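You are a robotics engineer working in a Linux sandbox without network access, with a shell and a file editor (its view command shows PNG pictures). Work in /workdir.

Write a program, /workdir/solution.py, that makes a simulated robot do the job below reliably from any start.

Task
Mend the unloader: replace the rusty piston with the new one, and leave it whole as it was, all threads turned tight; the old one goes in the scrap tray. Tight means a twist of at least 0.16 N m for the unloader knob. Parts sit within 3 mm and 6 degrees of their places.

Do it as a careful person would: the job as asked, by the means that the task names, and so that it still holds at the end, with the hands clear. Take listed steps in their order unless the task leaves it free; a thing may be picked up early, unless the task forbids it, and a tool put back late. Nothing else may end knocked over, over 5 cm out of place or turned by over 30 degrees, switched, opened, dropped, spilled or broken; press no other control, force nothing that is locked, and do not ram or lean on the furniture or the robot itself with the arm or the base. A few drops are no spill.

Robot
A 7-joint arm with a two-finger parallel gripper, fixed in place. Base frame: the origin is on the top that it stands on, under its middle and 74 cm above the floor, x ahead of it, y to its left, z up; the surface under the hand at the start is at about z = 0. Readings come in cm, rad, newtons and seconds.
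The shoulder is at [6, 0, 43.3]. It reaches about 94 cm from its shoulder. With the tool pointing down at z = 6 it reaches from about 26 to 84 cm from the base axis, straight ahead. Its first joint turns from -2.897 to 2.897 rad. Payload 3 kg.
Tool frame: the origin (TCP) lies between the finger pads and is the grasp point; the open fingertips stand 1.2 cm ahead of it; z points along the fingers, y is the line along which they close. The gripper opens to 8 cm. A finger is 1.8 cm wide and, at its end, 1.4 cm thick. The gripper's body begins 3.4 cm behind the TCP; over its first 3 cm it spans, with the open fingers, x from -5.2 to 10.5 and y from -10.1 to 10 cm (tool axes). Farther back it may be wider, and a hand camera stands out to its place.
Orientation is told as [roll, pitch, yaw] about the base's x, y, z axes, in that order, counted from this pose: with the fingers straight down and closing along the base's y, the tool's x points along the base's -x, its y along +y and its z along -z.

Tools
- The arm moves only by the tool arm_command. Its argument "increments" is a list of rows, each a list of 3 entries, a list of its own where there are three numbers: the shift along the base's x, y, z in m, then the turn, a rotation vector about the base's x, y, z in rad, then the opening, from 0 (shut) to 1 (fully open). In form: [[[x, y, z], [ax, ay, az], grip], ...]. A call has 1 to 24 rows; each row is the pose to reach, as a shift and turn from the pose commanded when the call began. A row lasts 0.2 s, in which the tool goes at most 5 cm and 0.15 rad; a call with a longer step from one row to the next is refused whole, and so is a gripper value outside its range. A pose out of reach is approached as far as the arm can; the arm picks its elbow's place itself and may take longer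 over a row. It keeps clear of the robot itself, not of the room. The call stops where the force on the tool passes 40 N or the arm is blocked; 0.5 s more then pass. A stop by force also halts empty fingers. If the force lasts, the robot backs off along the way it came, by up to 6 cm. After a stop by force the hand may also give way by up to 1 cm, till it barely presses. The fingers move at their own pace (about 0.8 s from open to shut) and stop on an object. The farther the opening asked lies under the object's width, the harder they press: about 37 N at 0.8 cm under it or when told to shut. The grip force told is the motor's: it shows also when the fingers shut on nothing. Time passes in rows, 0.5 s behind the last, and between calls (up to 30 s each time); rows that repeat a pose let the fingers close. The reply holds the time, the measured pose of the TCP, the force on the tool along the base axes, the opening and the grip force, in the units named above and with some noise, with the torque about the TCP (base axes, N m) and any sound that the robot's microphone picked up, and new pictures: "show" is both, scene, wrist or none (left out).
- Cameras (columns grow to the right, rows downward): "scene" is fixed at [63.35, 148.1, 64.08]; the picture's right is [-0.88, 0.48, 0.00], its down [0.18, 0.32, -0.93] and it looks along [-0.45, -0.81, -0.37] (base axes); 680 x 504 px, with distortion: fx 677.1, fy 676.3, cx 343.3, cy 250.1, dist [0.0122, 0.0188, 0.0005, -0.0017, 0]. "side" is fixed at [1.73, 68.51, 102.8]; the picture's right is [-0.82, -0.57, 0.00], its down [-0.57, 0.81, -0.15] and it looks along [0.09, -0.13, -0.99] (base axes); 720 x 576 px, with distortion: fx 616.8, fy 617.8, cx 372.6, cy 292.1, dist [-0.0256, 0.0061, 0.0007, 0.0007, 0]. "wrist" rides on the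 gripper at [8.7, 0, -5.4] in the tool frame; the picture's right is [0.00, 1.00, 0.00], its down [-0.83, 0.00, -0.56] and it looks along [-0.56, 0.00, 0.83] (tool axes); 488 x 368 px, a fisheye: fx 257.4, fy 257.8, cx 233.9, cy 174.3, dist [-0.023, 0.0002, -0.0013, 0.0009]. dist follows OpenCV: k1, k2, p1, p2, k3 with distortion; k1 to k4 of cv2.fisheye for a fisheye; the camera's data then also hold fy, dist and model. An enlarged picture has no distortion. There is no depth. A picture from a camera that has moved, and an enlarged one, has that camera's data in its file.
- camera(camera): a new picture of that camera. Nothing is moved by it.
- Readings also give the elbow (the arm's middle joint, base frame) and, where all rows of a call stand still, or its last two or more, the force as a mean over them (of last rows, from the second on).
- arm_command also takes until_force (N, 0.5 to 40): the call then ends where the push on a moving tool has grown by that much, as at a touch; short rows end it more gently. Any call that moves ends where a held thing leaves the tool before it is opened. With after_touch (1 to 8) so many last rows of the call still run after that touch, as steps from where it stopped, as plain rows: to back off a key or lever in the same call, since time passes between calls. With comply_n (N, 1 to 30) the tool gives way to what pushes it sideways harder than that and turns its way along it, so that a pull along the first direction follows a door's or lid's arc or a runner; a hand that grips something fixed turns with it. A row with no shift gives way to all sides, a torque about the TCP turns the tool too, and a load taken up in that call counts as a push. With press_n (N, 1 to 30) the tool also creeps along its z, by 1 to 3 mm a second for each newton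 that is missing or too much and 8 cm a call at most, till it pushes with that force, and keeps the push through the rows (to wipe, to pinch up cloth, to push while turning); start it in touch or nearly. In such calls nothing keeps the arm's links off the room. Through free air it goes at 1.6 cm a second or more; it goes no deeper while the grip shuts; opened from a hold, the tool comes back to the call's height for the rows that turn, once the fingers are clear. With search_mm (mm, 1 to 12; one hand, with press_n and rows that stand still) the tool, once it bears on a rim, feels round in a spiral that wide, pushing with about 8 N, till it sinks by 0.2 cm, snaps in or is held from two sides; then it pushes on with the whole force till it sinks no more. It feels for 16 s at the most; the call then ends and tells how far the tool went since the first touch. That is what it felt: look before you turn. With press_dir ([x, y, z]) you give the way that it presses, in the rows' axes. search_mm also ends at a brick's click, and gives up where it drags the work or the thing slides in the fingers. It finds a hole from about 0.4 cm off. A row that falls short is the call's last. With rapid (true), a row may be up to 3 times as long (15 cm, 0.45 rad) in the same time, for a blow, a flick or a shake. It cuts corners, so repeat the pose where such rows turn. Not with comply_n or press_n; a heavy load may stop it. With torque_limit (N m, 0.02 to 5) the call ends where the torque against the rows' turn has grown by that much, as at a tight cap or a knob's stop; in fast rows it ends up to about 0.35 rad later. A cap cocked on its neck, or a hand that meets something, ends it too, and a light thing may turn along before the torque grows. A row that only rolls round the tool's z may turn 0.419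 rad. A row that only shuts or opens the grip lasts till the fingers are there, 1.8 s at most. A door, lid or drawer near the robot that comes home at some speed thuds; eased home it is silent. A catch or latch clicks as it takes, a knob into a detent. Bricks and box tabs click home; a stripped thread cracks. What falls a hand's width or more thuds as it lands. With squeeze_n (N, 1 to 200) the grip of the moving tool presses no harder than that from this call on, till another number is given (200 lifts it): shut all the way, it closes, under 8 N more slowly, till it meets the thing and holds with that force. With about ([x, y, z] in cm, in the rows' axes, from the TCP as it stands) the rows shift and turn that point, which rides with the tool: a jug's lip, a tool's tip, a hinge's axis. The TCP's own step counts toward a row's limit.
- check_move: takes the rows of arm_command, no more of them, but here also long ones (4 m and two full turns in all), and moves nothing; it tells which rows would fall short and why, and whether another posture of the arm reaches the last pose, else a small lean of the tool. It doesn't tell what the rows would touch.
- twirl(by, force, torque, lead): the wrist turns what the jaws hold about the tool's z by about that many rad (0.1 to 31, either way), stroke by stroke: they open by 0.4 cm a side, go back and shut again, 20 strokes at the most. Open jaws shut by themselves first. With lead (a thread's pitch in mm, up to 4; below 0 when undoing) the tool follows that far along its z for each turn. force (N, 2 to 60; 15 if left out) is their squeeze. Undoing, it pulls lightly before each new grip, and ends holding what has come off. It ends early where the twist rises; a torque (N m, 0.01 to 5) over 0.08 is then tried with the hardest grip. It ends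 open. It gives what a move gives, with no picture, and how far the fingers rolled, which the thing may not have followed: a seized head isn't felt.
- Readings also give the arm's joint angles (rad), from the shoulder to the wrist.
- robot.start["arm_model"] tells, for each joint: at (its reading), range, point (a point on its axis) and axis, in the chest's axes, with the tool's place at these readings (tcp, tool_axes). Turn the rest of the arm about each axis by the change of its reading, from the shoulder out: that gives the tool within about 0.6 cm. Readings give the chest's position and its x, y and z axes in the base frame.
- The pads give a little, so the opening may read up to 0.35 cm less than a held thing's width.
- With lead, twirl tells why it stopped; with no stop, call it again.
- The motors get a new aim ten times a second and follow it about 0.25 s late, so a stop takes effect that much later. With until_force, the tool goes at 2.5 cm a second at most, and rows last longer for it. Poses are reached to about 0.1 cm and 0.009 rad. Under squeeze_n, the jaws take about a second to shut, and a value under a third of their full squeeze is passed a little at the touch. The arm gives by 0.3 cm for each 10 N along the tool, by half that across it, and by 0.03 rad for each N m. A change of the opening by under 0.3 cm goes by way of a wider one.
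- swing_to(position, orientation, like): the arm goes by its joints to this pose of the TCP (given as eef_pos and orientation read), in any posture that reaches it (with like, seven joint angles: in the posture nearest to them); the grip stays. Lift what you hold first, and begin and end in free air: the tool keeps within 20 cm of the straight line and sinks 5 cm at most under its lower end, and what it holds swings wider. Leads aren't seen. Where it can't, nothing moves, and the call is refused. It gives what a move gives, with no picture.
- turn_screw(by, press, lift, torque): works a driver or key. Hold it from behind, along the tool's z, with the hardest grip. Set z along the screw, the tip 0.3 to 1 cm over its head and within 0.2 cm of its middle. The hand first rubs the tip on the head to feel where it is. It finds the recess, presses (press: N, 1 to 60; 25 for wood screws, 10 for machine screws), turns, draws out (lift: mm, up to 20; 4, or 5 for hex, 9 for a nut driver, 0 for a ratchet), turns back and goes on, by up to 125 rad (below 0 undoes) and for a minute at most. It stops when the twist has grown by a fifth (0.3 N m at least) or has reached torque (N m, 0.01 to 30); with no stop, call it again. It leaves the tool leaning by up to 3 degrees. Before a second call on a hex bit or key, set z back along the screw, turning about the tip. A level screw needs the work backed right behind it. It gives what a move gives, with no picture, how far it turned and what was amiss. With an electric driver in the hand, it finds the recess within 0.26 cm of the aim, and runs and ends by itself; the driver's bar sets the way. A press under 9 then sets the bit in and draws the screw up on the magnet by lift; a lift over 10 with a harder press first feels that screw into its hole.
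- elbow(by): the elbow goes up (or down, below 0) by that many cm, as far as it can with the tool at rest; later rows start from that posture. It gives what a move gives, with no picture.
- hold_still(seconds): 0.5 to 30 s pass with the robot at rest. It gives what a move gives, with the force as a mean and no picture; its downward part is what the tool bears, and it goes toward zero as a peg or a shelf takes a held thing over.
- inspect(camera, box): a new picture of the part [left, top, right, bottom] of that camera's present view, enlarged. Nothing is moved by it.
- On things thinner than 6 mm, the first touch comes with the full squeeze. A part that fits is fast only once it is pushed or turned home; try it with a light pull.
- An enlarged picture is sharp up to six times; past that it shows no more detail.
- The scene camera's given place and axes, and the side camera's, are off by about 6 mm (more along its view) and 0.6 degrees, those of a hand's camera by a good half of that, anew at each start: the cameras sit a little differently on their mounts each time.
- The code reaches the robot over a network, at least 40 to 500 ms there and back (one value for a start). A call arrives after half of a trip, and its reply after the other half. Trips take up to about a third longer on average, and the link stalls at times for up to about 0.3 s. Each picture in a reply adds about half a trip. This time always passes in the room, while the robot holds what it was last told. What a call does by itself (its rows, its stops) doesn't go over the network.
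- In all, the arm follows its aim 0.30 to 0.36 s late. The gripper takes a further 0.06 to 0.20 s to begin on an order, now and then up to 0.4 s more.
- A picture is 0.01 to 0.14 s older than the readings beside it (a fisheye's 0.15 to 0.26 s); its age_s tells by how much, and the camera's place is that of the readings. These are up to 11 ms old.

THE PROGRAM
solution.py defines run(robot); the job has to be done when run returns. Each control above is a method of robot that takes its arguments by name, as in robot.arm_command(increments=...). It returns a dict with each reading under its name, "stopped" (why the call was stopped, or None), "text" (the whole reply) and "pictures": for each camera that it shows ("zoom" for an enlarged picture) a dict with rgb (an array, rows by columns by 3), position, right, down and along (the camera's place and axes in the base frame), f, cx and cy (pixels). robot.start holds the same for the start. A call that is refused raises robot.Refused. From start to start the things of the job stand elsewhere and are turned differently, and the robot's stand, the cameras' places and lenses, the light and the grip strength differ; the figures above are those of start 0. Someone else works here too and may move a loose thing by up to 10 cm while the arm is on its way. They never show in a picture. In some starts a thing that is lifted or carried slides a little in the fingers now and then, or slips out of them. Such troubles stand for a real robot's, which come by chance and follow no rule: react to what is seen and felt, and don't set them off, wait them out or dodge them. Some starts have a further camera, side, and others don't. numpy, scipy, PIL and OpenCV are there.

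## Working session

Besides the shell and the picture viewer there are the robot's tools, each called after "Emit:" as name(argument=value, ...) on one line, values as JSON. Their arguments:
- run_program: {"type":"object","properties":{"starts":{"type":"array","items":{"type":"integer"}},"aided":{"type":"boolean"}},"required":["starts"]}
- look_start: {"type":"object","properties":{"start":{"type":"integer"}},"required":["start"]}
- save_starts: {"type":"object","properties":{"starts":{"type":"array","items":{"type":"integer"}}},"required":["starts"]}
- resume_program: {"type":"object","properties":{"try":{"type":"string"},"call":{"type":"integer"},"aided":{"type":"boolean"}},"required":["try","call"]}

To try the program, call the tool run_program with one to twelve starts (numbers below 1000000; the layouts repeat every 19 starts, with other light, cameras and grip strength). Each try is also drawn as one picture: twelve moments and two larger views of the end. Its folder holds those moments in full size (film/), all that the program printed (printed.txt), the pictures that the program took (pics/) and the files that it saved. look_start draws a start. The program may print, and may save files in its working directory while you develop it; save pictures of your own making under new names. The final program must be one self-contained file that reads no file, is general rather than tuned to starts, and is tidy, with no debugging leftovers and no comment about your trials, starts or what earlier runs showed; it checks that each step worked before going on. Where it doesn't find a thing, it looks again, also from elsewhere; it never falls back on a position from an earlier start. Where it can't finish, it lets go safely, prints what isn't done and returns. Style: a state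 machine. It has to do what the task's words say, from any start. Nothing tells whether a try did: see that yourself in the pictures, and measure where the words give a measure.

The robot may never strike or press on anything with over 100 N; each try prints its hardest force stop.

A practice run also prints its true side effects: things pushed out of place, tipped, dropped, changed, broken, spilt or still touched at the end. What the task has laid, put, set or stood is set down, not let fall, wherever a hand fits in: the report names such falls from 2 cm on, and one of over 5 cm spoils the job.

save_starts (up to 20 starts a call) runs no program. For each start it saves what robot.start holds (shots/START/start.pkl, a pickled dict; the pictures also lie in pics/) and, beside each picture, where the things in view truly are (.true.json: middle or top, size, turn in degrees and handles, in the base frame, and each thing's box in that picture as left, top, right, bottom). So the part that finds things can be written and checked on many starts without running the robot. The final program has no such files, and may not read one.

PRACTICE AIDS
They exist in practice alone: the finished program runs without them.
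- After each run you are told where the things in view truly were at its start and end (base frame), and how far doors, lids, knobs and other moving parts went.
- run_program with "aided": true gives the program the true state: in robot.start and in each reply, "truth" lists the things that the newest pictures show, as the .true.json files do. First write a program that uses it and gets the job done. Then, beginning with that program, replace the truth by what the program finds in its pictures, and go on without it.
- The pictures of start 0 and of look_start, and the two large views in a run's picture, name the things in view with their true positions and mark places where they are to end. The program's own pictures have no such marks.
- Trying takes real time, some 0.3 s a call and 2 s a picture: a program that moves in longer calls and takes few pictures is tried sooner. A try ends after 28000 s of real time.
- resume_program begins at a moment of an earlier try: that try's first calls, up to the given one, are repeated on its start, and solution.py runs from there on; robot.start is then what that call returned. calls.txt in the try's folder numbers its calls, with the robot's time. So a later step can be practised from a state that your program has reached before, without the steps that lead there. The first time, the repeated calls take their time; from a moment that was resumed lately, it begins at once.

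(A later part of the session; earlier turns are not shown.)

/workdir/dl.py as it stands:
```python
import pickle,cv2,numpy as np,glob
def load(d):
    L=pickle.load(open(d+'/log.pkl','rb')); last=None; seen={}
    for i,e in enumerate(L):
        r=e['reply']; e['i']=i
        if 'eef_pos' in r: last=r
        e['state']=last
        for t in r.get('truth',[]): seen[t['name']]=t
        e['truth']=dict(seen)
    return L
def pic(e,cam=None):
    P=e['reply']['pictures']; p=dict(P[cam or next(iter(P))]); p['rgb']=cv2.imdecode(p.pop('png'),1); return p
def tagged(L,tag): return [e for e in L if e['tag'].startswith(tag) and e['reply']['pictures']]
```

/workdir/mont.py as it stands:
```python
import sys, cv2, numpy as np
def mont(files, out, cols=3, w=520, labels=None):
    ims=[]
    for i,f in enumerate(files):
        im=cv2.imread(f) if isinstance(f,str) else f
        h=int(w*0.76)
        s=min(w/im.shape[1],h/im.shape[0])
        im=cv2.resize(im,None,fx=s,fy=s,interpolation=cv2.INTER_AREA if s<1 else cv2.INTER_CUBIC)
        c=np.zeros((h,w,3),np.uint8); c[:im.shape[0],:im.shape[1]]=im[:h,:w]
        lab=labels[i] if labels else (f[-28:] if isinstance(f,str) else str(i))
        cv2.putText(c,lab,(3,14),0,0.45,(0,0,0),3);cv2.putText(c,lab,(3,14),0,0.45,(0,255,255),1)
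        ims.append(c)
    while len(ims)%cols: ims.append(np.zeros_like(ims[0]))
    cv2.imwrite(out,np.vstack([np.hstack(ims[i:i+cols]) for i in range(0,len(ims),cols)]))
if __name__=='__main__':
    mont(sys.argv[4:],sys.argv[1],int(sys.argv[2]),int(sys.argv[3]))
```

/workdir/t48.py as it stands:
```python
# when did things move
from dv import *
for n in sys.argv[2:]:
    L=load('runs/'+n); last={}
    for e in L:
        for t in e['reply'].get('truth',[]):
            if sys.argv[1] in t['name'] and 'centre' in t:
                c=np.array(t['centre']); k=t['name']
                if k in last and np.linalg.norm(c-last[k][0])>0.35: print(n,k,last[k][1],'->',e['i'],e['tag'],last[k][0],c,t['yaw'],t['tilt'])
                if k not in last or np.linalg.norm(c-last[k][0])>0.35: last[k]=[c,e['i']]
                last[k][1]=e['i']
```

```bash
cd /workdir && sed -n 1,330p src/f_job.py
```

```text
# ---------------------------------------------------------------- the job

PITCH = 0.15            # of the knob's thread
THREAD = 0.6            # how far the knob goes down on it
TIGHT = 0.38            # the twist to end with, in N m
LIGHT, FIRM = 8, 200    # limits of the grip, in N
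STROKE = (-0.7, 2.4)    # the wrist's turn in one stroke, beyond the arm's bearing
HOVER = 5.5             # height of the hand over a grasp while it looks at the part
SURE = 0.34             # score from which a fit counts as the part
CLEAR = 0.48            # score from which a sighting from afar is followed up at once


class Job:
    """The state machine: each state is a method that returns the next one, or None at the end."""

    def __init__(self, robot):
        self.robot, self.arm = robot, Arm(robot)
        self.knob = Part("knob", KNOB, KNOB, ("deep red", 3, 45), 0.4, 4.3, 6.8 + THREAD, 12.0)
        self.spring = Part("spring", SPRING, SPRING, ("yellow", 1.0, 12), 0.48, 1.9, 9.2, 10.4)
        self.old = Part("rusty piston", OLD_PISTON, OLD_CROWN, ("brown", 1.2, 14), SURE, 4.0, 5.4, NECK_TOP)
        self.new = Part("new piston", NEW_PISTON, NEW_CROWN, ("steel", 0.3, 12), 0.37, 4.0, 5.4, NECK_TOP)
        self.parts = (self.knob, self.spring, self.old, self.new)
        self.steps = [(self.new, "bench"), (self.knob, "bench"), (self.spring, "bench"),
                      (self.old, "tray"), (self.new, "unloader"), (self.spring, "unloader"),
                      (self.knob, "unloader")]
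        self.axis = self.bench = self.planner = self.hold = None
        self.screwed_on, self.tight, self.tries = True, False, 0

    @property
    def part(self):
        return self.steps[0][0]

    @property
    def goal(self):
        return self.steps[0][1]

    def run(self):
        state, troubles = self.find_unloader, 0
        try:
            while state:
                try:
                    state = state()
                except Trouble as trouble:
                    print(f"{state.__name__}: {trouble}")
                    troubles += 1
                    if troubles > (30 if self.planner else 3):
                        raise Impossible(str(trouble)) from trouble
                    state = self.recover
        except Impossible as reason:
            self.give_up(reason)

    # ---- states: getting to know the bench

    def find_unloader(self):
        """Finds the red knob in the first pictures, else by looking round, and goes over it."""
        arm = self.arm
        arm.open(8.0)
        pictures = [Picture(data) for data in self.robot.start["pictures"].values()]
        home = at_height(arm.aim, 34)
        reach, towards = apart(home, arm.linkage.shoulder), arm.linkage.bearing_of(home)
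        for turn in (0, 0.4, -0.4, 0.8, -0.8, None):
            guesses = [pose for picture in pictures for pose in self.knobs_in(picture)]
            for guess in sorted(guesses, key=lambda pose: -pose.score)[:2]:
                self.fly(at_height(guess.centre, 33))
                seen = [pose for pose in self.knobs_in(arm.look()) if apart(pose.centre, guess.centre) < 12]
                if seen:
                    self.knob.pose = max(seen, key=lambda pose: pose.score)
                    return self.survey
            if turn is not None:
                self.fly(at_height(arm.linkage.shoulder + reach * heading(towards + turn), 34))
                pictures = [arm.look(), Picture(self.robot.camera(camera="scene")["pictures"]["scene"])]
        raise Impossible("the unloader was not found")

    def survey(self):
        """Maps the bench from above, then measures the unloader's axis and the camera's mount."""
        arm, knob = self.arm, self.knob
        yaws = arm.linkage.yaws(knob.pose.centre)
        wide, close = [], []
        for yaw in yaws[[4, 0, 18, 14, 9]]:
            arm.swing(hand_at(at_height(knob.pose.centre, 30), yaw))
            arm.rest()
            wide.append(arm.look())
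        knob.pose = fit(KNOB, wide, knob.pose, [EAST, NORTH], stages=(0.6, 0.3))
        arm.cast = colour_cast(wide)
        for yaw in yaws[[12, 18, 6, 0]]:
            arm.go(hand_at(at_height(knob.pose.centre, 17.5), yaw), hold=2)
            close.append(arm.zoom(knob.pose.centre, 4.5))
        knob.pose, arm.shift = fit_mount(KNOB, close, knob.pose)
        if knob.pose.score < SURE:
            arm.shift = np.zeros(3)
            raise Trouble("the knob's outline does not fit from near by")
        wide = [picture.correct(arm.shift, arm.cast) for picture in wide]
        self.axis = at_height(knob.pose.centre, 0)
        self.bench = Bench(self.axis, wide)
        for turn in (-1.0, 1.0, 2.5):
            if self.bench.tray is None or self.bench.plate is None:
                self.fly(self.axis + 33 * UP + 10 * heading(arm.linkage.bearing_of(self.axis) + 2 * turn))
                wide.append(arm.look())
                self.bench = Bench(self.axis, wide)
        if self.bench.tray is None or self.bench.plate is None:
            raise Impossible("the scrap tray or the unloader's plate was not found")
        for part in (self.spring, self.old):
            part.pose = part.standing(self.axis + part.seat * UP)
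        self.new.last_seen = self.axis
        self.planner = Planner(arm, self.bench, self.parts)
        return self.locate

    # ---- states: one step, which takes one part to its goal

    def locate(self):
        """Sees where the step's part is now, and from that decides what is to do."""
        part = self.part
        self.tries += 1
        if self.tries > 14:
            raise Impossible(f"the {part.name} would not go to the {self.goal}")
        if part.pose:
            part.last_seen = part.pose.centre
        if not (part.pose and self.confirm(part)):
            self.search(part)
        if self.place_of(part) == self.goal and (part.pose.tilt < 0.15 or self.goal == "tray"):
            print(f"the {part.name} is at the {self.goal}")
            self.steps.pop(0)
            self.tries = 0
            return self.locate if self.steps else self.tighten
        if part is self.knob and self.screwed_on:
            return self.unscrew
        return self.pick_up

    def unscrew(self):
        """Turns the knob off stroke by stroke, always with a slight pull, till it lifts."""
        arm, knob = self.arm, self.knob
        low, high = arm.linkage.bearing_of(self.axis) + np.array(STROKE)
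        foot = knob.pose.centre[2] - KNOB.length / 2
        for _ in range(13):
            hand = hand_at(self.axis + (foot + knob.grip) * UP, low)
            self.grip_knob(hand, FIRM)
            near_end = foot > knob.seat - 0.15
            arm.go(shifted(arm.aim, (0.25 if near_end else 0.13) * UP))
            arm.go(np.r_[arm.aim[:5], high], turn=0.4)
            foot = min(foot + PITCH * (high - low) / (2 * np.pi), knob.seat)
            knob.pose = knob.standing(self.axis + foot * UP)
            hand[2], hand[5] = foot + knob.grip, high
            if near_end and arm.attempt(shifted(hand, 1.2 * UP), step=0.3, until_force=5):
                self.screwed_on = False
                self.take(Hold.of(knob, knob.pose, hand))
                return self.lift
        raise Impossible("the knob does not come off")

    def pick_up(self):
        """Grasps the part, if it is still where it was seen."""
        arm, part = self.arm, self.part
        hand, opening = self.planner.grasp(part, self.goal != "tray")
        if hand is None:
            raise Impossible(f"the {part.name} is out of reach")
        part.missed.append(hand)
        arm.open(opening)
        self.travel(shifted(hand, HOVER * UP))
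        if not arm.attempt(hand, step=0.5, until_force=6):
            if arm.hand[2] > hand[2] + 0.5:
                raise Trouble(f"the hand touched something on its way down to the {part.name}")
            hand = np.r_[hand[:2], arm.hand[2], hand[3:]]
        arm.settle(hand)
        if self.place_of(part) != "unloader" and part.pose.tilt < 0.15:
            seen = fit(part.shape, [self.zoom_on(part, part.pose)], part.pose, [0.3 * EAST, 0.3 * NORTH])
            if seen.score < 0.85 * SURE or apart(seen.centre, part.pose.centre) > 0.5:
                raise Trouble(f"the {part.name} is not between the fingers")
        hold = Hold.of(part, part.pose, arm.hand).squared()
        arm.shut(FIRM)
        self.check_width(hold.width)
        self.take(hold)
        return self.lift

    def lift(self):
        """Draws the part straight out of, or off, what it rests on."""
        arm, part = self.arm, self.hold.part
        for _ in range(2):
            pose = self.hold.pose(arm.aim)
            foot = pose.centre[2] - part.shape.half_height(pose.axis)
            rise = part.entry + 1.8 - foot if apart(pose.centre, self.axis) < 1.5 else 2.0
            arm.go(shifted(arm.aim, max(rise, 0.5) * UP), step=0.5, hold=2, until_force=8)
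            if not self.review_hold():
                break
        return self.carry

    def carry(self):
        if self.goal == "tray":
            return self.put_in_tray
        straight = abs(np.arctan2(self.hold.axis[0], -self.hold.axis[2])) < 0.3 and not self.hold.endwise
        return self.insert if self.goal == "unloader" and straight else self.put_on_bench

    def put_on_bench(self):
        """Stands the part on bare wood; if this grasp can't, lays it where the next one can."""
        planner, hold = self.planner, self.hold
        upright = hold.can_stand()
        spots = [spot for spot in planner.spots() if upright or apart(spot, hold.part.last_seen) > 3]
        while spots:
            options = planner.put_downs(hold, spots[:5], 0.0, upright)
            if not upright:
                options = [(merit + planner.best_grasp(hold.part, hold.pose(hand), True)[0], hand)
                           for merit, hand in options[:36:3]]
            hand = max(options, key=lambda option: option[0])[1]
            spot = at_height(hold.pose(hand).centre, 0)
            self.travel(shifted(hand, CRUISE * UP))
            if self.is_bare(spot) or len(spots) == 1:
                self.set_down(spot, hand[5], 0.0, upright)
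                return self.locate
            spots = [other for other in spots if apart(other, spot) > 1]
        raise Impossible("there is no room on the bench")

    def put_in_tray(self):
        """Sets the part on the tray's floor, after a fresh look at the tray."""
        bench, hold = self.bench, self.hold
        upright = hold.can_stand() and abs(hold.pitch_for(0.0, 0.0)[0]) < 0.3
        for _ in range(4):
            spots = bench.tray.outer(lattice([-3.2, 0, 3.2] if upright else [-2, 0, 2], [0], [0]))
            spots = sorted(spots, key=lambda spot: apart(spot, self.axis))
            hand = self.planner.put_downs(hold, spots, TRAY_FLOOR, upright)[0][1]
            spot = at_height(hold.pose(hand).centre, TRAY_FLOOR)
            self.travel(shifted(hand, 4.0 * UP))
            if not bench.follow_tray(self.arm.look()):
                self.seek_tray()
            elif bench.in_tray(spot, 2.4 if upright else 3.8):
                self.set_down(spot, hand[5], TRAY_FLOOR, upright)
                return self.locate
        raise Trouble("the tray is not where it was seen")

    def insert(self):
        """Lowers the part along the unloader's axis; if it stops on a rim, feels for the way in."""
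        arm, part = self.arm, self.hold.part
        low, high = arm.linkage.bearing_of(self.axis) + np.array(STROKE)
        yaw = np.clip(arm.aim[5], low, high)
        seat, clear = self.axis + part.seat * UP, (part.entry - part.seat + 0.8) * UP

        def seated():
            return self.hold.resting(seat, yaw, self.hold.pitch_for(0.0, 0.0)[0])

        self.travel(shifted(seated(), clear + 1.5 * UP))
        for _ in range(3):
            self.review_hold()
            arm.settle(shifted(seated(), clear))
            arm.attempt(shifted(seated(), -0.8 * UP), step=0.4, until_force=4)
            if arm.hand[2] > seated()[2] + 0.4:
                arm.attempt(arm.aim, hold=5, press_n=9, search_mm=4)
                arm.aim = arm.hand
            if arm.hand[2] < seated()[2] + 0.4:
                self.let_go(part.standing(seat))
                return self.locate
            arm.go(shifted(arm.aim, (seated()[2] - arm.aim[2]) * UP + clear + UP), step=0.5)
        print(f"the {part.name} does not go in from this grasp")
        return self.put_on_bench

    # ---- states: the end

    def tighten(self):
        """Runs the knob down with a light grip, then turns it tight by the felt twist."""
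        arm, knob = self.arm, self.knob
        low, high = arm.linkage.bearing_of(self.axis) + np.array(STROKE)
        foot = knob.pose.centre[2] - KNOB.length / 2
        self.screwed_on = True
        for _ in range(13):
            self.grip_knob(hand_at(self.axis + (foot + knob.grip) * UP, high), LIGHT)
            arm.go(shifted(arm.aim, -0.1 * UP))
            if not arm.attempt(np.r_[arm.aim[:5], low], turn=0.3, torque_limit=0.1):
                break
            foot = max(foot - PITCH * (high - low) / (2 * np.pi), knob.seat - THREAD)
        self.grip_knob(hand_at(self.axis + (foot + knob.grip) * UP, low + 2.0), FIRM)
        twist = 0.0
        while twist < TIGHT and arm.aim[5] > low:
            arm.go(arm.aim - [0, 0, 0, 0, 0, 0.04 if twist < 0.12 else 0.012], hold=2)
            twist = arm.reply["torque"][2]
            if twist >= TIGHT:
                twist = arm.twist()
        self.tight = twist >= TIGHT
        print(f"the knob took a twist of {twist:.2f} N m")
        arm.open(6.4)
        arm.go(shifted(arm.aim, HOVER * UP), step=1.5, hold=2)
        return self.check_knob

    def check_knob(self):
        """The knob is done if it is tight and sits as low as it did at first."""
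        knob = self.knob
        home = knob.standing(self.axis + (knob.seat - THREAD) * UP)
        knob.pose = self.measure_seated(knob, home)
        proud = knob.pose.centre[2] - home.centre[2]
        if self.tight and proud < 0.2:
            return self.finish
        self.tries += 1
        if self.tries > 3:
            raise Impossible("the knob does not go home")
        if self.tight or proud > THREAD - 0.15:
            self.tight = False
            self.steps = [(knob, "bench"), (self.spring, "unloader"), (knob, "unloader")]
            return self.locate
        return self.tighten

    def finish(self):
        self.travel(hand_at(at_height(self.axis, 24), self.arm.aim[5]))
        print("done: the new piston is in, the knob is tight and the rusty piston is in the tray")

    def recover(self):
        """Backs off upward, then goes on with the part in the hand or looks for it."""
        arm = self.arm
        if self.hold and not arm.holding:
            self.hold.part.last_seen, self.hold = at_height(arm.hand, 0), None
        if not arm.holding:
            arm.rest(2.0)
            arm.open(min(8.0, max(4.0, arm.width + 1.5)))
        self.rise(min(arm.aim[2] + HOVER, 20))
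        if self.planner is None:
            return self.find_unloader
        if arm.holding:
            return self.carry
        return self.locate if self.steps else self.check_knob

    def give_up(self, reason):
        """Sets down what is held, takes the hand away and tells what is left."""
        arm = self.arm
        with suppress(Trouble, Impossible):
            if arm.holding:
                self.put_on_bench()
        with suppress(Trouble):
            if arm.holding:
                arm.attempt(shifted(arm.aim, -arm.aim[2] * UP), step=0.5, until_force=3)
            arm.open(arm.width + 2)
            self.rise(22)
        left = [f"{part.name} to the {goal}" for part, goal in self.steps if goal != "bench"]
        print(f"stopped, as {reason}; not done: {', '.join([*left, 'tightening the knob'])}")

    # ---- moving
```

```bash
cd /workdir && sed -n 330,600p src/f_job.py; python t48.py 'scrap tray' 022_start208
```

```text
    def fly(self, point):
        """Goes to a point high above everything on the bench."""
        arm = self.arm
        turn = np.clip(arm.aim[5] - arm.linkage.bearing_of(arm.aim), 0.0, 1.6)
        arm.go(hand_at(at_height(arm.aim, max(point[2], arm.aim[2])), arm.aim[5]))
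        arm.go(hand_at(point, arm.linkage.bearing_of(point) + turn), hold=2)

    def travel(self, hand):
        """Goes to a pose by a free way; failing that, or if the elbow has drifted aside, by way of
        an upright posture high over the unloader."""
        arm, route = self.arm, self.planner.route
        hand = arm.linkage.outward(hand)
        drifted = abs(arm.joints[2]) > 1.3 and apart(arm.aim, hand) > 5
        way = None if drifted else route(hand, self.hold)
        if way is None:
            aloft = hand_at(at_height(self.axis, 30), arm.linkage.yaws(self.axis)[9], arm.aim[4])
            detour = route(aloft, self.hold) or route(np.r_[aloft[:5], arm.aim[5]], self.hold)
            if detour:
                arm.go(*detour)
                arm.swing(aloft)
            way = route(hand, self.hold)
        if way is None:
            raise NoWay("no free way leads there")
        arm.go(*way, hold=2)

    def tour(self, point, count, heights=(24, 28, 32)):
        """Stops at one viewpoint of a point after another, leaving out those that it can't get to."""
        for hand in self.planner.viewpoints(point, count, heights):
            try:
                self.travel(hand)
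            except NoWay:
                continue
            yield hand

    def rise(self, z):
        """Goes up to a height, gently, and only as far as nothing is in the way."""
        arm = self.arm
        way = between(arm.aim, shifted(arm.aim, max(z - arm.aim[2], 1) * UP), 0.5, 1)
        arm.attempt(*map(arm.linkage.outward, way), until_force=15)

    def grip_knob(self, hand, squeeze):
        """Takes a new grip on the knob while it is on the unloader."""
        arm = self.arm
        arm.open(5.4)
        if apart(arm.aim, hand) > 0.5 or abs(arm.aim[3:5]).max() > 0.05:
            self.travel(shifted(hand, HOVER * UP))
        arm.go(np.r_[arm.aim[:5], hand[5]], turn=0.4)
        if arm.aim[2] > hand[2] + 1:
            arm.go(hand, step=0.5, until_force=6)
        arm.settle(hand)
        arm.shut(squeeze)
        self.check_width(2 * KNOB.radius)

    def check_width(self, width):
        if abs(self.arm.width - width) > 0.5:
            raise Trouble(f"the fingers closed to {self.arm.width} cm, not to {width:.1f}")

    def take(self, hold):
        self.hold, self.arm.holding = hold, True
        hold.part.pose, hold.part.missed = None, []

    def set_down(self, spot, yaw, level, upright):
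        """Lowers the held part onto a spot till it touches, and lets go."""
        arm = self.arm
        self.review_hold()
        hold = self.hold
        tilts = (0.0,) if upright else (np.pi / 2, -np.pi / 2)
        pitch = min((hold.pitch_for(tilt, level)[0] for tilt in tilts), key=lambda p: abs(p - arm.aim[4]))
        hand = hold.resting(spot, yaw, pitch)
        arm.go(shifted(hand, 1.5 * UP), step=1.5)
        if arm.attempt(shifted(hand, -1.2 * UP), step=0.4, until_force=3):
            raise Trouble("the part did not touch down")
        pose = hold.pose(arm.hand)
        foot = at_height(pose.centre - hold.part.shape.length / 2 * pose.axis, level)
        self.let_go(hold.part.standing(foot) if upright else pose)

    def let_go(self, pose):
        arm, hold = self.arm, self.hold
        arm.open(hold.opening())
        hold.part.pose, self.hold = pose, None
        over = arm.linkage.outward(shifted(arm.aim, HOVER * UP))
        arm.go(shifted(arm.aim, 2.5 * UP), over, step=1.5, hold=2)

    # ---- looking

    def knobs_in(self, picture):
        """Poses of what looks like the knob on its unloader, within the arm's reach."""
        height = self.knob.seat - THREAD + KNOB.length / 2
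        poses = [fit(KNOB, [picture], Pose(point), [1.5 * EAST, 1.5 * NORTH], stages=(0.6, 0.4))
                 for point in picture.blobs(*self.knob.patch, height)
                 if 25 < apart(point, self.arm.linkage.shoulder) < 80]
        return [pose for pose in poses if pose.score > 0.6]

    def zoom_on(self, part, pose):
        return self.arm.zoom(pose.centre, part.shape.length / 2 + 1.5)

    def review_hold(self):
        """Looks whether the part has slid or turned in the fingers, and takes that into account."""
        hand, hold, shape = self.arm.hand, self.hold, self.hold.part.shape
        pose, side = hold.pose(hand), axes_of(hand)[:, 1]
        picture = self.zoom_on(hold.part, pose)
        centres = pose.centre + np.arange(-2, 0.7, 0.1)[:, None] * UP
        pose.centre = centres[np.argmax(shape.match(picture, centres, pose.axis + 0 * centres, 0.12))]
        seen = fit(shape, [picture], pose, [0.15 * UP, 0.05 * side, 0.04 * np.cross(side, UP)],
                   [0.08 * np.cross(side, pose.axis)], (0.15, 0.08, 0.05))
        now = Hold.of(hold.part, seen, hand)
        now.centre[1] = hold.centre[1]
        slide, turn = np.linalg.norm([now.centre - hold.centre, np.cross(now.axis, hold.axis)], axis=1)
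        if seen.score < 0.4 or (slide < 0.35 and turn < 0.15):
            return False
        print(f"the {hold.part.name} has slid by {slide:.1f} cm and {turn:.2f} rad in the fingers")
        self.hold = now
        return True

    def is_bare(self, spot):
        """Whether the camera shows nothing but wood round a spot, as far as the load doesn't hide it."""
        picture, hold = self.arm.look(), self.hold
        points = spot + lattice(np.arange(-3, 3.1), np.arange(-3, 3.1), [0])
        load = picture.project(hold.part.shape.skin(hold.pose(self.arm.hand)))
        points = points[picture.project(points)[:, 1] < load[:, 1].min() - 8]
        return len(points) < 6 or np.sum(picture.sample(picture.colour("wood"), points) < 0.3) < 6

    def seek_tray(self):
        if not any(self.bench.follow_tray(self.arm.look()) for _ in self.tour(self.axis, 4)):
            raise Impossible("the scrap tray is gone")

    def place_of(self, part):
        pose = part.pose
        if apart(pose.centre, self.axis) < 0.5 and pose.tilt < 0.15:
            foot = pose.centre[2] - part.shape.length / 2
            if -0.4 - THREAD * (part is self.knob) < foot - part.seat < 0.4:
                return "unloader"
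        if self.bench.in_tray(pose.centre, 0.5) and pose.centre[2] < 3.5:
            return "tray"
        return "bench" if pose.centre[2] < part.shape.length / 2 + 0.3 else "astray"

    def accept(self, part, pose):
        """Takes a fitted pose for the part's if it is good enough.  At the unloader and in the tray
        the part may be half hidden; elsewhere look-alikes lie about."""
        sheltered = apart(pose.centre, self.axis) < 8 or self.bench.in_tray(pose.centre)
        part.pose = pose if pose.score > (SURE if sheltered else part.least) else None
        return part.pose is not None

    def confirm(self, part):
        """Looks from near by whether the part stands where it is expected, and measures it there."""
        arm, expected = self.arm, part.pose
        if expected.tilt > 0.15:
            return False
        if apart(arm.aim, expected.centre) > 1.5 or abs(arm.aim[4]) > 0.2 or not (
                HOVER - 1 < arm.aim[2] - expected.centre[2] < HOVER + 4):
            hand = self.planner.best_grasp(part, expected, True)[1]
            if hand is None:
                return False
            self.travel(shifted(hand, HOVER * UP))
        if apart(expected.centre, self.axis) < 0.9:
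            return self.accept(part, self.measure_seated(part, expected))
        picture = self.zoom_on(part, expected)
        return self.accept(part, fit(part.shape, [picture], expected, [0.5 * EAST, 0.5 * NORTH]))

    def measure_seated(self, part, expected):
        """The part's pose on the unloader's axis; where one view leaves a doubt, several decide."""
        above = (part.shape.length - part.crown.length) / 2 * UP
        crown = Pose(at_height(self.axis, expected.centre[2]) + above)
        pictures = [self.zoom_on(part, expected)]
        seen = fit(part.crown, pictures, crown, [0.3 * UP, 0.06 * pictures[0].tool[:, 1]])
        if seen.score < CLEAR or abs(seen.centre[2] - crown.centre[2]) > 0.17:
            heights = expected.centre[2] + np.array([8, 12, 16])
            pictures += [self.zoom_on(part, expected) for _ in self.tour(crown.centre, 3, heights)]
            seen = fit(part.crown, pictures, crown, [0.3 * UP])
        return Pose(seen.centre - above, score=seen.score)

    def guesses(self, part, middle, reach):
        """Poses in which a part could rest round a place: on the bench, or on the unloader."""
        shape = part.shape
        steps = np.arange(-reach, reach + 0.1, 0.5)
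        spots = at_height(middle, 0) + lattice(steps, steps, [0])
        ways = np.vstack([UP, -UP, heading(np.arange(12) * np.pi / 6)])
        axes = np.tile(ways, (len(spots), 1))
        spots = np.repeat(spots, len(ways), axis=0)
        centres = spots + (self.bench.level(spots) + shape.half_height(axes))[:, None] * UP
        free = ~self.bench.in_unloader(centres)
        centres, axes = centres[free], axes[free]
        if apart(middle, self.axis) < reach + 4:
            perches = self.axis + lattice([-0.5, 0, 0.5], [-0.5, 0, 0.5],
                                          np.arange(part.seat, part.entry + 0.3, 0.4) + shape.length / 2)
            centres, axes = np.vstack([centres, perches]), np.vstack([axes, np.tile(UP, (len(perches), 1))])
        return centres, axes

    def patches(self, part, picture):
        """Places with the part's colour: first those on what was bare wood, then the others."""
        bench, chosen = self.bench, []
        for within in (bench.bare_in(picture), 1):
            spots = [spot for spot in picture.blobs(*part.patch, part.shape.length / 2, within)
                     if apart(spot, self.axis) < 45 and not bench.under_leaflet(spot, -2)
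                     and not bench.bulky[bench.cell(spot)]
                     and all(apart(spot, other) > 2 for other in chosen)]
            chosen += sorted(spots, key=lambda spot: apart(spot, part.last_seen))[:3]
        return chosen

    def sightings(self, part, dismissed):
        """Poses that the part may have, going by the present view."""
        view, poses = self.arm.look(), []
        self.bench.follow_tray(view)
        for spot in self.patches(part, view):
            if all(apart(spot, pose.centre) > 2.5 and pose.score < CLEAR for pose in poses):
                picture = self.arm.zoom(spot, 5.5)
                pose = fit_any(part.shape, [picture], *self.guesses(part, spot, 2.5))
                if all(apart(pose.centre, place) > 1.5 for place in dismissed):
                    poses.append(pose)
        return [pose for pose in poses if pose.score > 0.7 * SURE]

    def examine(self, part, middle, reach):
        """Measures the part's whole pose from several sides; tells whether it is there."""
        pictures = [self.arm.zoom(middle, part.shape.length / 2 + 1.5 + reach)
                    for _ in self.tour(middle, 3, middle[2] + np.array([10, 13, 16, 20, 25]))]
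        if len(pictures) < 2:
            return False
        pose = fit_any(part.shape, pictures, *self.guesses(part, middle, reach))
        if apart(pose.centre, self.axis) > 1.5 and self.bench.in_unloader(pose.centre):
            return False
        if part is self.spring and pose.axis[2] < 0:
            pose.axis = -pose.axis
        if pose.tilt < 0.1:
            pose.axis = UP
        return self.accept(part, pose)

    def verify(self, part, pose, dismissed):
        """Has a close look at a sighting, unless its place has had one."""
        if any(apart(pose.centre, place) < 1.5 for place in dismissed):
            return False
        dismissed.append(pose.centre)
        part.pose = pose
        if not (self.confirm(part) or self.examine(part, pose.centre, 1.5)):
            part.pose = None
        return part.pose is not None

    def search(self, part):
        """Looks for a part from more and more places, till it is found."""
        near = at_height(part.last_seen, 0)
        covered = any(other.pose and other is not part and other.seat >= part.seat
                      and self.place_of(other) == "unloader" for other in self.parts)
        if apart(near, self.axis) < 3 and not covered:
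            part.pose = part.standing(self.axis + part.seat * UP)
            if self.confirm(part):
                return
        for middle in [near] + [near + 14 * heading(turn) for turn in np.arange(4) * np.pi / 2]:
            part.pose, doubtful, dismissed = None, [], []
            for _ in self.tour(middle, 4 if middle is near else 2):
                for pose in self.sightings(part, dismissed):
                    if pose.score < CLEAR:
                        doubtful.append(pose)
                    elif self.verify(part, pose, dismissed):
                        return
            doubtful.sort(key=lambda pose: 0.01 * apart(pose.centre, near) - pose.score)
            if any(self.verify(part, pose, dismissed) for pose in doubtful[:5]):
                return
            if middle is near and apart(near, self.axis) < 15 and self.examine(part, self.axis + 4 * UP, 6.5):
                return
        raise Impossible(f"the {part.name} was not found")


def run(robot):
    Job(robot).run()
022_start208 scrap tray 178 -> 179 pick_up new piston [38.5 30.   1.6] [39.5 30.8  1.6] -138.0 0
```

```bash
cd /workdir && ls runs | tail -15; cat lg.py; python lg.py runs/022_start208 168 186 2>&1 | cut -c1-260; cat runs/022_start208/printed.txt | head -40
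```

```text
021_start16
021_start17
021_start27
022_start201
022_start202
022_start203
022_start204
022_start205
022_start206
022_start207
022_start208
022_start209
022_start210
022_start211
022_start212
import sys,pickle,numpy as np
L=pickle.load(open(sys.argv[1]+'/log.pkl','rb'))
a,b=(int(sys.argv[2]),int(sys.argv[3])) if len(sys.argv)>2 else (0,999)
for i,e in enumerate(L):
    r=e['reply']
    if not a<=i<=b or 'eef_pos' not in r: continue
    ar={k:v for k,v in e['args'].items() if k!='increments'}
    ex=[l for l in r['text'].split('\n') if not l.startswith(('t:','eef','orie','ft_f','mean f','torque','grip_','joint','elbow','chest','stops so','hardest'))]
    print(i,e['name'][:5],ar or '',r['t'],r['eef_pos'],round(r['orientation'][2],2),'w',r['grip_width'],r['grip_force'],'q',np.round(r['joint angles'],1).tolist(),' | '.join(ex)[:200])
168 arm_c  257.8 [38.36, 29.37, 4.31] 2.44 w 4.01 0.0 q [0.6, 0.7, 0.0, 2.4, -0.4, 0.0, -1.4] 
169 arm_c  259.8 [38.4, 29.41, 9.81] 2.44 w 4.01 0.1 q [0.5, 0.5, 0.1, 2.5, -0.4, 0.1, -1.4] 
171 arm_c  262.3 [47.08, 35.27, 9.45] 2.18 w 4.01 0.0 q [0.5, 0.6, 0.1, 2.2, -0.3, 0.3, -1.3] 
173 arm_c  263.7 [47.08, 35.27, 9.46] 2.18 w 4.01 0.1 q [0.5, 0.6, 0.1, 2.2, -0.3, 0.3, -1.3] 
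174 arm_c  265.1 [47.08, 35.27, 9.46] 2.18 w 4.01 0.0 q [0.5, 0.6, 0.1, 2.2, -0.3, 0.3, -1.3] 
175 arm_c {'until_force': 6} 268.2 [47.16, 35.32, 4.39] 2.18 w 4.01 0.2 q [0.6, 0.8, 0.1, 2.1, -0.3, 0.3, -1.2] stopped in row 11: the force on the tool changed by as much as was asked; the commanded pose now lies on the row's line, as far along as the tool go
176 arm_c  269.7 [47.07, 35.17, 4.46] 2.17 w 4.01 0.0 q [0.6, 0.8, 0.1, 2.1, -0.3, 0.3, -1.3] 
177 arm_c  271.1 [47.17, 35.23, 4.41] 2.17 w 4.03 0.8 q [0.6, 0.8, 0.1, 2.1, -0.3, 0.3, -1.2] 
179 arm_c {'squeeze_n': 200} 272.8 [47.18, 35.31, 4.41] 2.17 w 1.67 31.2 q [0.6, 0.8, 0.1, 2.1, -0.3, 0.3, -1.2] 
180 arm_c {'until_force': 8} 274.8 [47.15, 35.21, 6.34] 2.17 w 1.67 30.7 q [0.5, 0.7, 0.1, 2.1, -0.3, 0.3, -1.3] 
182 arm_c  277.5 [48.84, 43.09, 14.42] 2.17 w 1.67 30.6 q [0.6, 0.6, 0.2, 2.0, -0.3, 0.6, -1.2] 
184 arm_c  279.2 [48.86, 43.07, 13.07] 2.17 w 1.67 31.3 q [0.6, 0.7, 0.2, 2.0, -0.3, 0.5, -1.2] 
185 arm_c {'until_force': 4} 280.9 [48.92, 43.06, 12.05] 2.17 w 1.67 31.3 q [0.6, 0.7, 0.2, 2.0, -0.3, 0.5, -1.2] stopped in row 5: the force on the tool changed by as much as was asked; the commanded pose now lies on the row's line, as far along as the tool g
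186 arm_c {'press_n': 9, 'search_mm': 4} 285.4 [48.81, 43.09, 9.82] 2.17 w 1.67 30.3 q [0.6, 0.7, 0.2, 1.9, -0.3, 0.5, -1.2] the tool went since the first touch: [-0.1, 0.03, -0.6] | stopped in row 6: it sank and bears again, or is held from two sides; the com
the knob took a twist of 0.52 N m
```

```bash
cd /workdir && cat t48.py; cat sm.py; python sm.py 022 | cut -c1-220 | head -80
```

```text
# when did things move
from dv import *
for n in sys.argv[2:]:
    L=load('runs/'+n); last={}
    for e in L:
        for t in e['reply'].get('truth',[]):
            if sys.argv[1] in t['name'] and 'centre' in t:
                c=np.array(t['centre']); k=t['name']
                if k in last and np.linalg.norm(c-last[k][0])>0.35: print(n,k,last[k][1],'->',e['i'],e['tag'],last[k][0],c,t['yaw'],t['tilt'])
                if k not in last or np.linalg.norm(c-last[k][0])>0.35: last[k]=[c,e['i']]
                last[k][1]=e['i']
import sys,glob,re,pickle
for d in sorted(glob.glob('runs/'+sys.argv[1]+'*'),key=lambda d:int(d.split('start')[1])):
    T=open(d+'/trace.txt').read().split('\n'); L=pickle.load(open(d+'/log.pkl','rb'))
    print('==',d,'calls',len(L),'searchmm',[e['tag'][7:] for e in L if 'search_mm' in e['args']],'swings',sum(e['name']=='swing_to' for e in L)-5,
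      'heard',[(i,l[7:]) for i,e in enumerate(L) for l in e['reply'].get('text','').split('\n') if l.startswith('heard')])
    for l in T:
        if re.search(r'>>(?!.* is at the )|False|examine|not bare|recover',l) and 'done: the new' not in l: print('  ',l.strip()[:170])
== runs/022_start201 calls 369 searchmm ['new piston'] swings 0 heard []
   >> the knob took a twist of 0.55 N m
== runs/022_start202 calls 339 searchmm ['new piston'] swings 0 heard []
   >> the knob took a twist of 0.44 N m
== runs/022_start203 calls 329 searchmm ['new piston'] swings 0 heard []
   >> the knob took a twist of 0.39 N m
== runs/022_start204 calls 353 searchmm ['new piston'] swings 0 heard []
   >> the spring has slid by 0.2 cm and 0.17 rad in the fingers
   >> the knob took a twist of 0.46 N m
== runs/022_start205 calls 353 searchmm ['new piston'] swings 0 heard []
   >> the knob took a twist of 0.38 N m
== runs/022_start206 calls 365 searchmm ['new piston'] swings 0 heard []
   >> the knob took a twist of 0.50 N m
== runs/022_start207 calls 336 searchmm ['new piston'] swings 0 heard []
   >> the knob took a twist of 0.49 N m
== runs/022_start208 calls 353 searchmm ['new piston'] swings 0 heard []
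   >> the knob took a twist of 0.52 N m
== runs/022_start209 calls 342 searchmm ['new piston'] swings 0 heard []
   >> the knob took a twist of 0.52 N m
== runs/022_start210 calls 342 searchmm ['new piston'] swings 0 heard []
   >> the knob took a twist of 0.47 N m
== runs/022_start211 calls 340 searchmm ['new piston'] swings 0 heard [(140, 'thud')]
   >> put_on_bench: the part left the fingers
   [141 t210] recover spring
   >> the knob took a twist of 0.40 N m
== runs/022_start212 calls 355 searchmm ['new piston'] swings 0 heard []
   >> the spring has slid by 0.1 cm and 0.23 rad in the fingers
   >> the knob took a twist of 0.42 N m
```

```bash
cd /workdir && cat dev_tail.py | head -90; cut -c1-200 runs/022_start208/trace.txt | head -70
```

```text
# ================= dev harness (not part of the final program)
import pickle as _pk, time as _time, traceback as _tb, builtins as _bi
_T=open('trace.txt','w')
def _tr(*a): _bi.print(*a,file=_T,flush=True)
def print(*a,**k):
    _tr('>>',*a)
    if ' is at the ' not in str(a[0]) and not str(a[0]).startswith(('INJECT','done')) and 'left the fingers' not in str(a[0]): _bi.print(*a,**k)
class _Log:
    def __init__(s,robot):
        s.robot=robot; s.start=robot.start; s.Refused=robot.Refused; s.log=[]; s.tag=''; s.truth={}; s.t=0; s.hook=None; s.add('start',{},robot.start)
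    def add(s,name,k,r):
        e={a:b for a,b in r.items() if a not in('pictures',)}
        e['pictures']={c:{**{a:b for a,b in p.items() if a!='rgb'},'png':cv2.imencode('.jpg',p['rgb'],[1,97,cv2.IMWRITE_JPEG_SAMPLING_FACTOR,cv2.IMWRITE_JPEG_SAMPLING_FACTOR_444])[1]} for c,p in (r.get('pictures') or {}).items()}
        for t in r.get('truth',[]): s.truth[t['name']]=t
        s.t=r.get('t',s.t)
        s.log.append(dict(name=name,args=k,tag=s.tag,reply=e))
    def __getattr__(s,name):
        def f(**k):
            if s.hook: k=s.hook(name,k) or k
            r=getattr(s.robot,name)(**k); s.add(name,k,r); return r
        return f
_N={'knob':'unloader knob','spring':'unloader spring'}
def run(robot):
    if 'wrist' not in (robot.start.get('pictures') or {}):
        _c=robot.camera(camera='wrist'); robot.start['pictures']=_c['pictures']; robot.start['truth']=_c.get('truth',[])
    L=_Log(robot); job=Job(L); np.set_printoptions(precision=2,suppress=True); L.job=job
    def tru(part):
        t=L.truth.get(_N.get(part.name,part.name)); return t and '%s tilt %s yaw %s'%(t['centre'],t['tilt'],t['yaw'])
    def show(p): return p and '%s ax%s s%.2f'%(p.centre,p.axis,p.score)
    def wrapm(name,state):
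        f=getattr(job,name)
        def g(*a,**k):
            old=L.tag; L.tag=name+(' '+job.part.name if job.steps else '')
            if state: _tr('[%d t%.0f] %s'%(len(L.log),L.t,L.tag))
            try: r=f(*a,**k)
            finally: L.tag=old
            if name in('confirm','examine'): _tr('     ',len(L.log)-1,name,r,show(a[0].pose),'| true',tru(a[0]) or '')
            if name=='sightings': _tr('     ',len(L.log)-1,'sightings',[show(p) for p in r])
            if name=='is_bare' and not r: _tr('      not bare',a)
            if name=='review_hold':
                t=L.truth.get(_N.get(job.hold.part.name,job.hold.part.name))
                _tr('      hold',job.hold.centre,job.hold.axis,'| true',t and ((t['centre']-job.arm.hand[:3])@axes_of(job.arm.hand),t['tilt']) or '')
            if name=='survey': _tr('      K',job.axis,job.arm.shift,'%.2f'%job.knob.pose.score,tru(job.knob) or '',[f and round(f.score,2) for f in(job.bench.plate,job.bench.tray,job.bench.leaflet)])
            return r
        g.__name__=name; setattr(job,name,g)
    for n in 'find_unloader survey locate unscrew pick_up lift put_on_bench put_in_tray insert tighten check_knob finish recover'.split(): wrapm(n,True)
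    for n in 'confirm examine sightings review_hold search is_bare'.split(): wrapm(n,False)
    try:
        if 'DEV' in globals() and robot.start.get('truth'): DEV(L,job)
        job.run()
    except Exception: print('CRASH',_tb.format_exc(limit=-4))
    finally: _pk.dump(L.log,open('log.pkl','wb'))
[1 t0] find_unloader new piston
[5 t6] survey new piston
      K [48.83 43.06  0.  ] [-0.29  0.04  0.4 ] 0.57 [48.8, 43.1, 9.7] tilt 0 yaw -135.0 [0.63, 0.72, 0.51]
[29 t45] locate new piston
      31 sightings ['[47.16 35.16  2.5 ] ax[0. 0. 1.] s0.55']
      33 confirm True [47.16 35.23  2.5 ] ax[0. 0. 1.] s0.65 | true [47.1, 35.2, 2.5] tilt 0 yaw 135.0
>> the new piston is at the bench
[34 t56] locate knob
      35 confirm True [48.84 43.05  9.71] ax[0. 0. 1.] s0.60 | true [48.8, 43.1, 9.7] tilt 0 yaw -135.0
[36 t59] unscrew knob
[124 t191] lift knob
      hold [0.  0.  1.4] [ 0.  0. -1.] | true (array([ 0.06, -0.02,  1.43]), 1)
[126 t195] put_on_bench knob
      hold [0.  0.  1.4] [ 0.  0. -1.] | true (array([ 0.07, -0.03,  1.44]), 1)
[133 t205] locate knob
      133 confirm True [38.99 51.11  2.9 ] ax[0. 0. 1.] s0.54 | true [38.9, 51.1, 2.9] tilt 0 yaw 24.0
>> the knob is at the bench
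[134 t205] locate spring
      135 confirm True [48.83 43.11 10.61] ax[0. 0. 1.] s0.77 | true [48.8, 43.1, 10.6] tilt 0 yaw -135.0
[136 t208] pick_up spring
[144 t222] lift spring
      hold [-0.01  0.    0.5 ] [ 0. -0. -1.] | true (array([-0.07, -0.03,  0.44]), 0)
[146 t224] put_on_bench spring
      hold [-0.01  0.    0.5 ] [ 0. -0. -1.] | true (array([ 0.  , -0.07,  0.5 ]), 0)
[153 t234] locate spring
      153 confirm True [58.88 35.    1.4 ] ax[0. 0. 1.] s0.79 | true [58.8, 35.1, 1.4] tilt 0 yaw -158.0
>> the spring is at the bench
[154 t234] locate rusty piston
      155 confirm True [48.83 43.07  7.86] ax[0. 0. 1.] s0.61 | true [48.8, 43.1, 7.9] tilt 0 yaw -135.0
[156 t237] pick_up rusty piston
[161 t247] lift rusty piston
      hold [0.03 0.   1.47] [-0.  0. -1.] | true (array([-0.14,  0.03,  1.44]), 0)
[163 t250] put_in_tray rusty piston
      hold [0.03 0.   1.47] [-0.  0. -1.] | true (array([-0.09,  0.03,  1.43]), 0)
[170 t260] locate rusty piston
      170 confirm True [38.29 29.41  2.9 ] ax[0. 0. 1.] s0.62 | true [38.3, 29.5, 2.9] tilt 0 yaw -138.0
>> the rusty piston is at the tray
[171 t260] locate new piston
      172 confirm True [47.14 35.24  2.5 ] ax[0. 0. 1.] s0.69 | true [47.1, 35.2, 2.5] tilt 0 yaw 135.0
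[173 t262] pick_up new piston
[180 t273] lift new piston
      hold [-0.03  0.    1.91] [ 0.  0. -1.] | true (array([ 0.03, -0.04,  1.94]), 1)
[182 t275] insert new piston
      hold [-0.03  0.    1.91] [ 0.  0. -1.] | true (array([0.1 , 0.  , 1.92]), 1)
[189 t288] locate new piston
      189 confirm True [48.82 43.05  7.88] ax[0. 0. 1.] s0.58 | true [48.8, 43.1, 7.9] tilt 0 yaw 134.0
>> the new piston is at the unloader
[190 t288] locate spring
      191 confirm True [58.87 35.01  1.4 ] ax[0. 0. 1.] s0.77 | true [58.8, 35.1, 1.4] tilt 0 yaw -158.0
[192 t292] pick_up spring
[199 t302] lift spring
      hold [ 0.03 -0.    0.46] [ 0. -0. -1.] | true (array([-0.08, -0.04,  0.47]), 0)
[201 t304] insert spring
      hold [ 0.03 -0.    0.46] [ 0. -0. -1.] | true (array([-0.03, -0.03,  0.52]), 0)
[208 t316] locate spring
      208 confirm True [48.81 43.03 10.54] ax[0. 0. 1.] s0.79 | true [48.8, 43.0, 10.6] tilt 0 yaw -158.0
>> the spring is at the unloader
[209 t316] locate knob
      210 confirm True [38.99 51.13  2.9 ] ax[0. 0. 1.] s0.57 | true [38.9, 51.1, 2.9] tilt 0 yaw 24.0
[211 t320] pick_up knob
[219 t332] lift knob
      hold [-0.01 -0.    1.4 ] [-0.  0. -1.] | true (array([-0.07,  0.02,  1.4 ]), 0)
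[221 t334] insert knob
      hold [-0.01 -0.    1.4 ] [-0.  0. -1.] | true (array([-0.08, -0.01,  1.45]), 0)
[228 t348] locate knob
      228 confirm True [48.84 43.1  10.29] ax[0. 0. 1.] s0.63 | true [48.8, 43.1, 10.3] tilt 0 yaw 24.0
>> the knob is at the unloader
[229 t348] tighten
>> the knob took a twist of 0.52 N m
[351 t534] check_knob
```

```bash
cd /workdir && cat dv.py; cat t47.py | head -50; cat x2.py
```

```text
import sys,time
from dl import *
from mont import mont
import os
SRC=[f for f in sorted(glob.glob('/workdir/src/*.py'))]
for f in SRC: exec(compile(open(f).read(),f,'exec'))
RUNS=sorted(glob.glob('runs/012*'))+sorted(glob.glob('runs/011*'))
def toolR(e): return Rotation.from_euler('xyz',e['state']['orientation']).as_matrix()@TOOL_DOWN
def P(e,shift=np.zeros(3),cast=np.zeros(3),cam=None):
    d=pic(e,cam); p=Picture(d,toolR(e)).correct(shift,cast); p.rgb=d['rgb']; return p
def tr(e,n): return np.array(e['truth'][n]['centre'],float)
def draw(p,shape,pose,up=1,im=None):
    if im is None: im=cv2.resize(p.rgb[...,::-1].copy(),None,fx=up,fy=up,interpolation=cv2.INTER_CUBIC)
    pts,ac,c,pl=shape.edges(pose.centre[None],pose.axis[None],p.eye,0.03)
    for u,a,b in zip(p.project(pts[0]),c[0,:,0],pl[0,:,0]):
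        if a>0.05 or b>0.04: cv2.circle(im,tuple((((u+.5)*up-.5)*16).astype(int)),20,(255,255,0) if a>0.05 else (255,0,255),-1,16,4)
    return im
import re
def runcal(d):
    L=load(d); cast=colour_cast([P(e) for e in L if e["name"]=="camera" and e["tag"].startswith("survey")][:5])
    f=d+'/trace.txt' if os.path.exists(d+'/trace.txt') else d+'/printed.txt'
    m=re.search(r'K \[(.*?)\] \[(.*?)\]',open(f).read())
    return L,cast,np.array(m.group(2).split(),float),np.array(m.group(1).split(),float)
np.set_printoptions(precision=2,suppress=True,linewidth=200)
class Fake: 
    Refused=KeyError
def mkjob(d):
    L,cast,shift,axis=runcal(d)
    r=Fake(); r.start=dict(L[0]['reply']); r.start['pictures']={c:pic(L[0],c) for c in L[0]['reply']['pictures']}
    job=Job(r); job.arm.cast,job.arm.shift,job.axis=cast,shift,axis
    wide=[P(e,shift,cast) for e in L if e['name']=='camera' and e['tag'].startswith('survey')]
    job.bench=Bench(axis,wide); job.planner=Planner(job.arm,job.bench,job.parts)
    return job,L
def setstate(job,L,i):
    e=L[i]; job.arm.reply=e['state']; job.arm.aim=np.r_[e['state']['eef_pos'],e['state']['orientation']]
    u=job.arm.linkage.bearing_of(job.arm.aim)-job.arm.joints[6]; job.arm.aim[5]=u+wrap(job.arm.aim[5]-u)
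    T={}
    for x in L[:i+1]: T.update(x['truth'])
    for p,n in zip(job.parts,('unloader knob','unloader spring','rusty piston','new piston')):
        if n in T: p.pose=Pose(np.array(T[n]['centre'],float))
from dv import *
import sys
rng=np.random.default_rng(int(sys.argv[2]))
job,L=mkjob('runs/'+sys.argv[1]); setstate(job,L,183); b=job.bench; pl=job.planner
for p in job.parts: p.pose=None
print('tray in plate',b.plate.inner(b.tray.origin))
print("leaflet",b.leaflet.inner(b.axis),b.leaflet.yaw-b.plate.yaw)
for k in range(30):
    part=job.old
    while True:
        c=b.axis+np.r_[rng.uniform(-11,11,2),0]; ax=heading(rng.uniform(0,6.3))
        ends=c+np.linspace(-2.5,2.5,7)[:,None]*ax; lev=b.level(ends)
        pose=Pose(c+(b.level(c)+0.9)*UP,ax); sk=OLD_PISTON.skin(pose)
        if apart(c,b.axis)<11 and np.linalg.norm(b.obstacles()[:,None]-(ends+pose.centre[2]*UP+0.1*UP),axis=-1).min()>0.9 and not b.in_unloader(sk).any(): break
    part.pose=pose; t=time.time(); cl=pl.cloud(part)
    m0,h0,o0=pl.best_grasp(part,pose,False); t1=time.time(); h,o=pl.grasp(part,False)
    g=lambda h,o: min(pl.clearance(h+[0,0,z,0,0,0],cl,o) for z in (0,1,2,3,4))
    print(b.plate.inner(c)[:2],(ax@b.plate.axes.T)[:2],'plain %.2f gap %.2f -> %.2f'%(m0,g(h0,o0),g(h,o)),'yaw %.2f pitch %.2f open %.1f skew %.2f dz %.2f  %.1fs'%(wrap(h[5]-b.plate.yaw),h[4],o,Hold.of(part,pose,h).axis[1],h[2]-pose.centre[2],time.time()-t1),flush=True)
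DROP_MAX=3
DROP_P={'put_in_tray rusty piston':0.6,'insert new piston':0.6,'insert spring':0.3,'insert knob':0.4}
def DEV(L,job):
    rng=np.random.default_rng(int(L.start['pictures']['wrist']['rgb'].astype(np.int64).sum())%100000)
    st={'n':0}
    def hook(name,k):
        if name!='arm_command' or not job.arm.holding or st['n']>=DROP_MAX: return k
        if L.tag.split(' ')[0] not in('put_on_bench','put_in_tray','insert'): return k
        rows=k['increments']
        if len(k)>1 or len(rows)<7 or np.linalg.norm(rows[-1][0])<0.06 or rng.random()>DROP_P.get(L.tag,0.1): return k
        st['n']+=1; DROP_P[L.tag]=0.15
        j=int(rng.integers(0,min(len(rows)-3,13)))
        rows=[list(r) for r in rows]
        while len(rows)<min(24,j+12): rows.append(list(rows[-1]))
        for i in range(j,j+3): rows[i]=[rows[i][0],rows[i][1],min(1,(job.arm.width+0.7)/8)]
        print('INJECT',L.tag,'at',job.arm.aim[:3]+100*np.array(rows[j][0]),'row',j,'of',len(k['increments']))
        k['increments']=rows
        return k
    L.hook=hook
```

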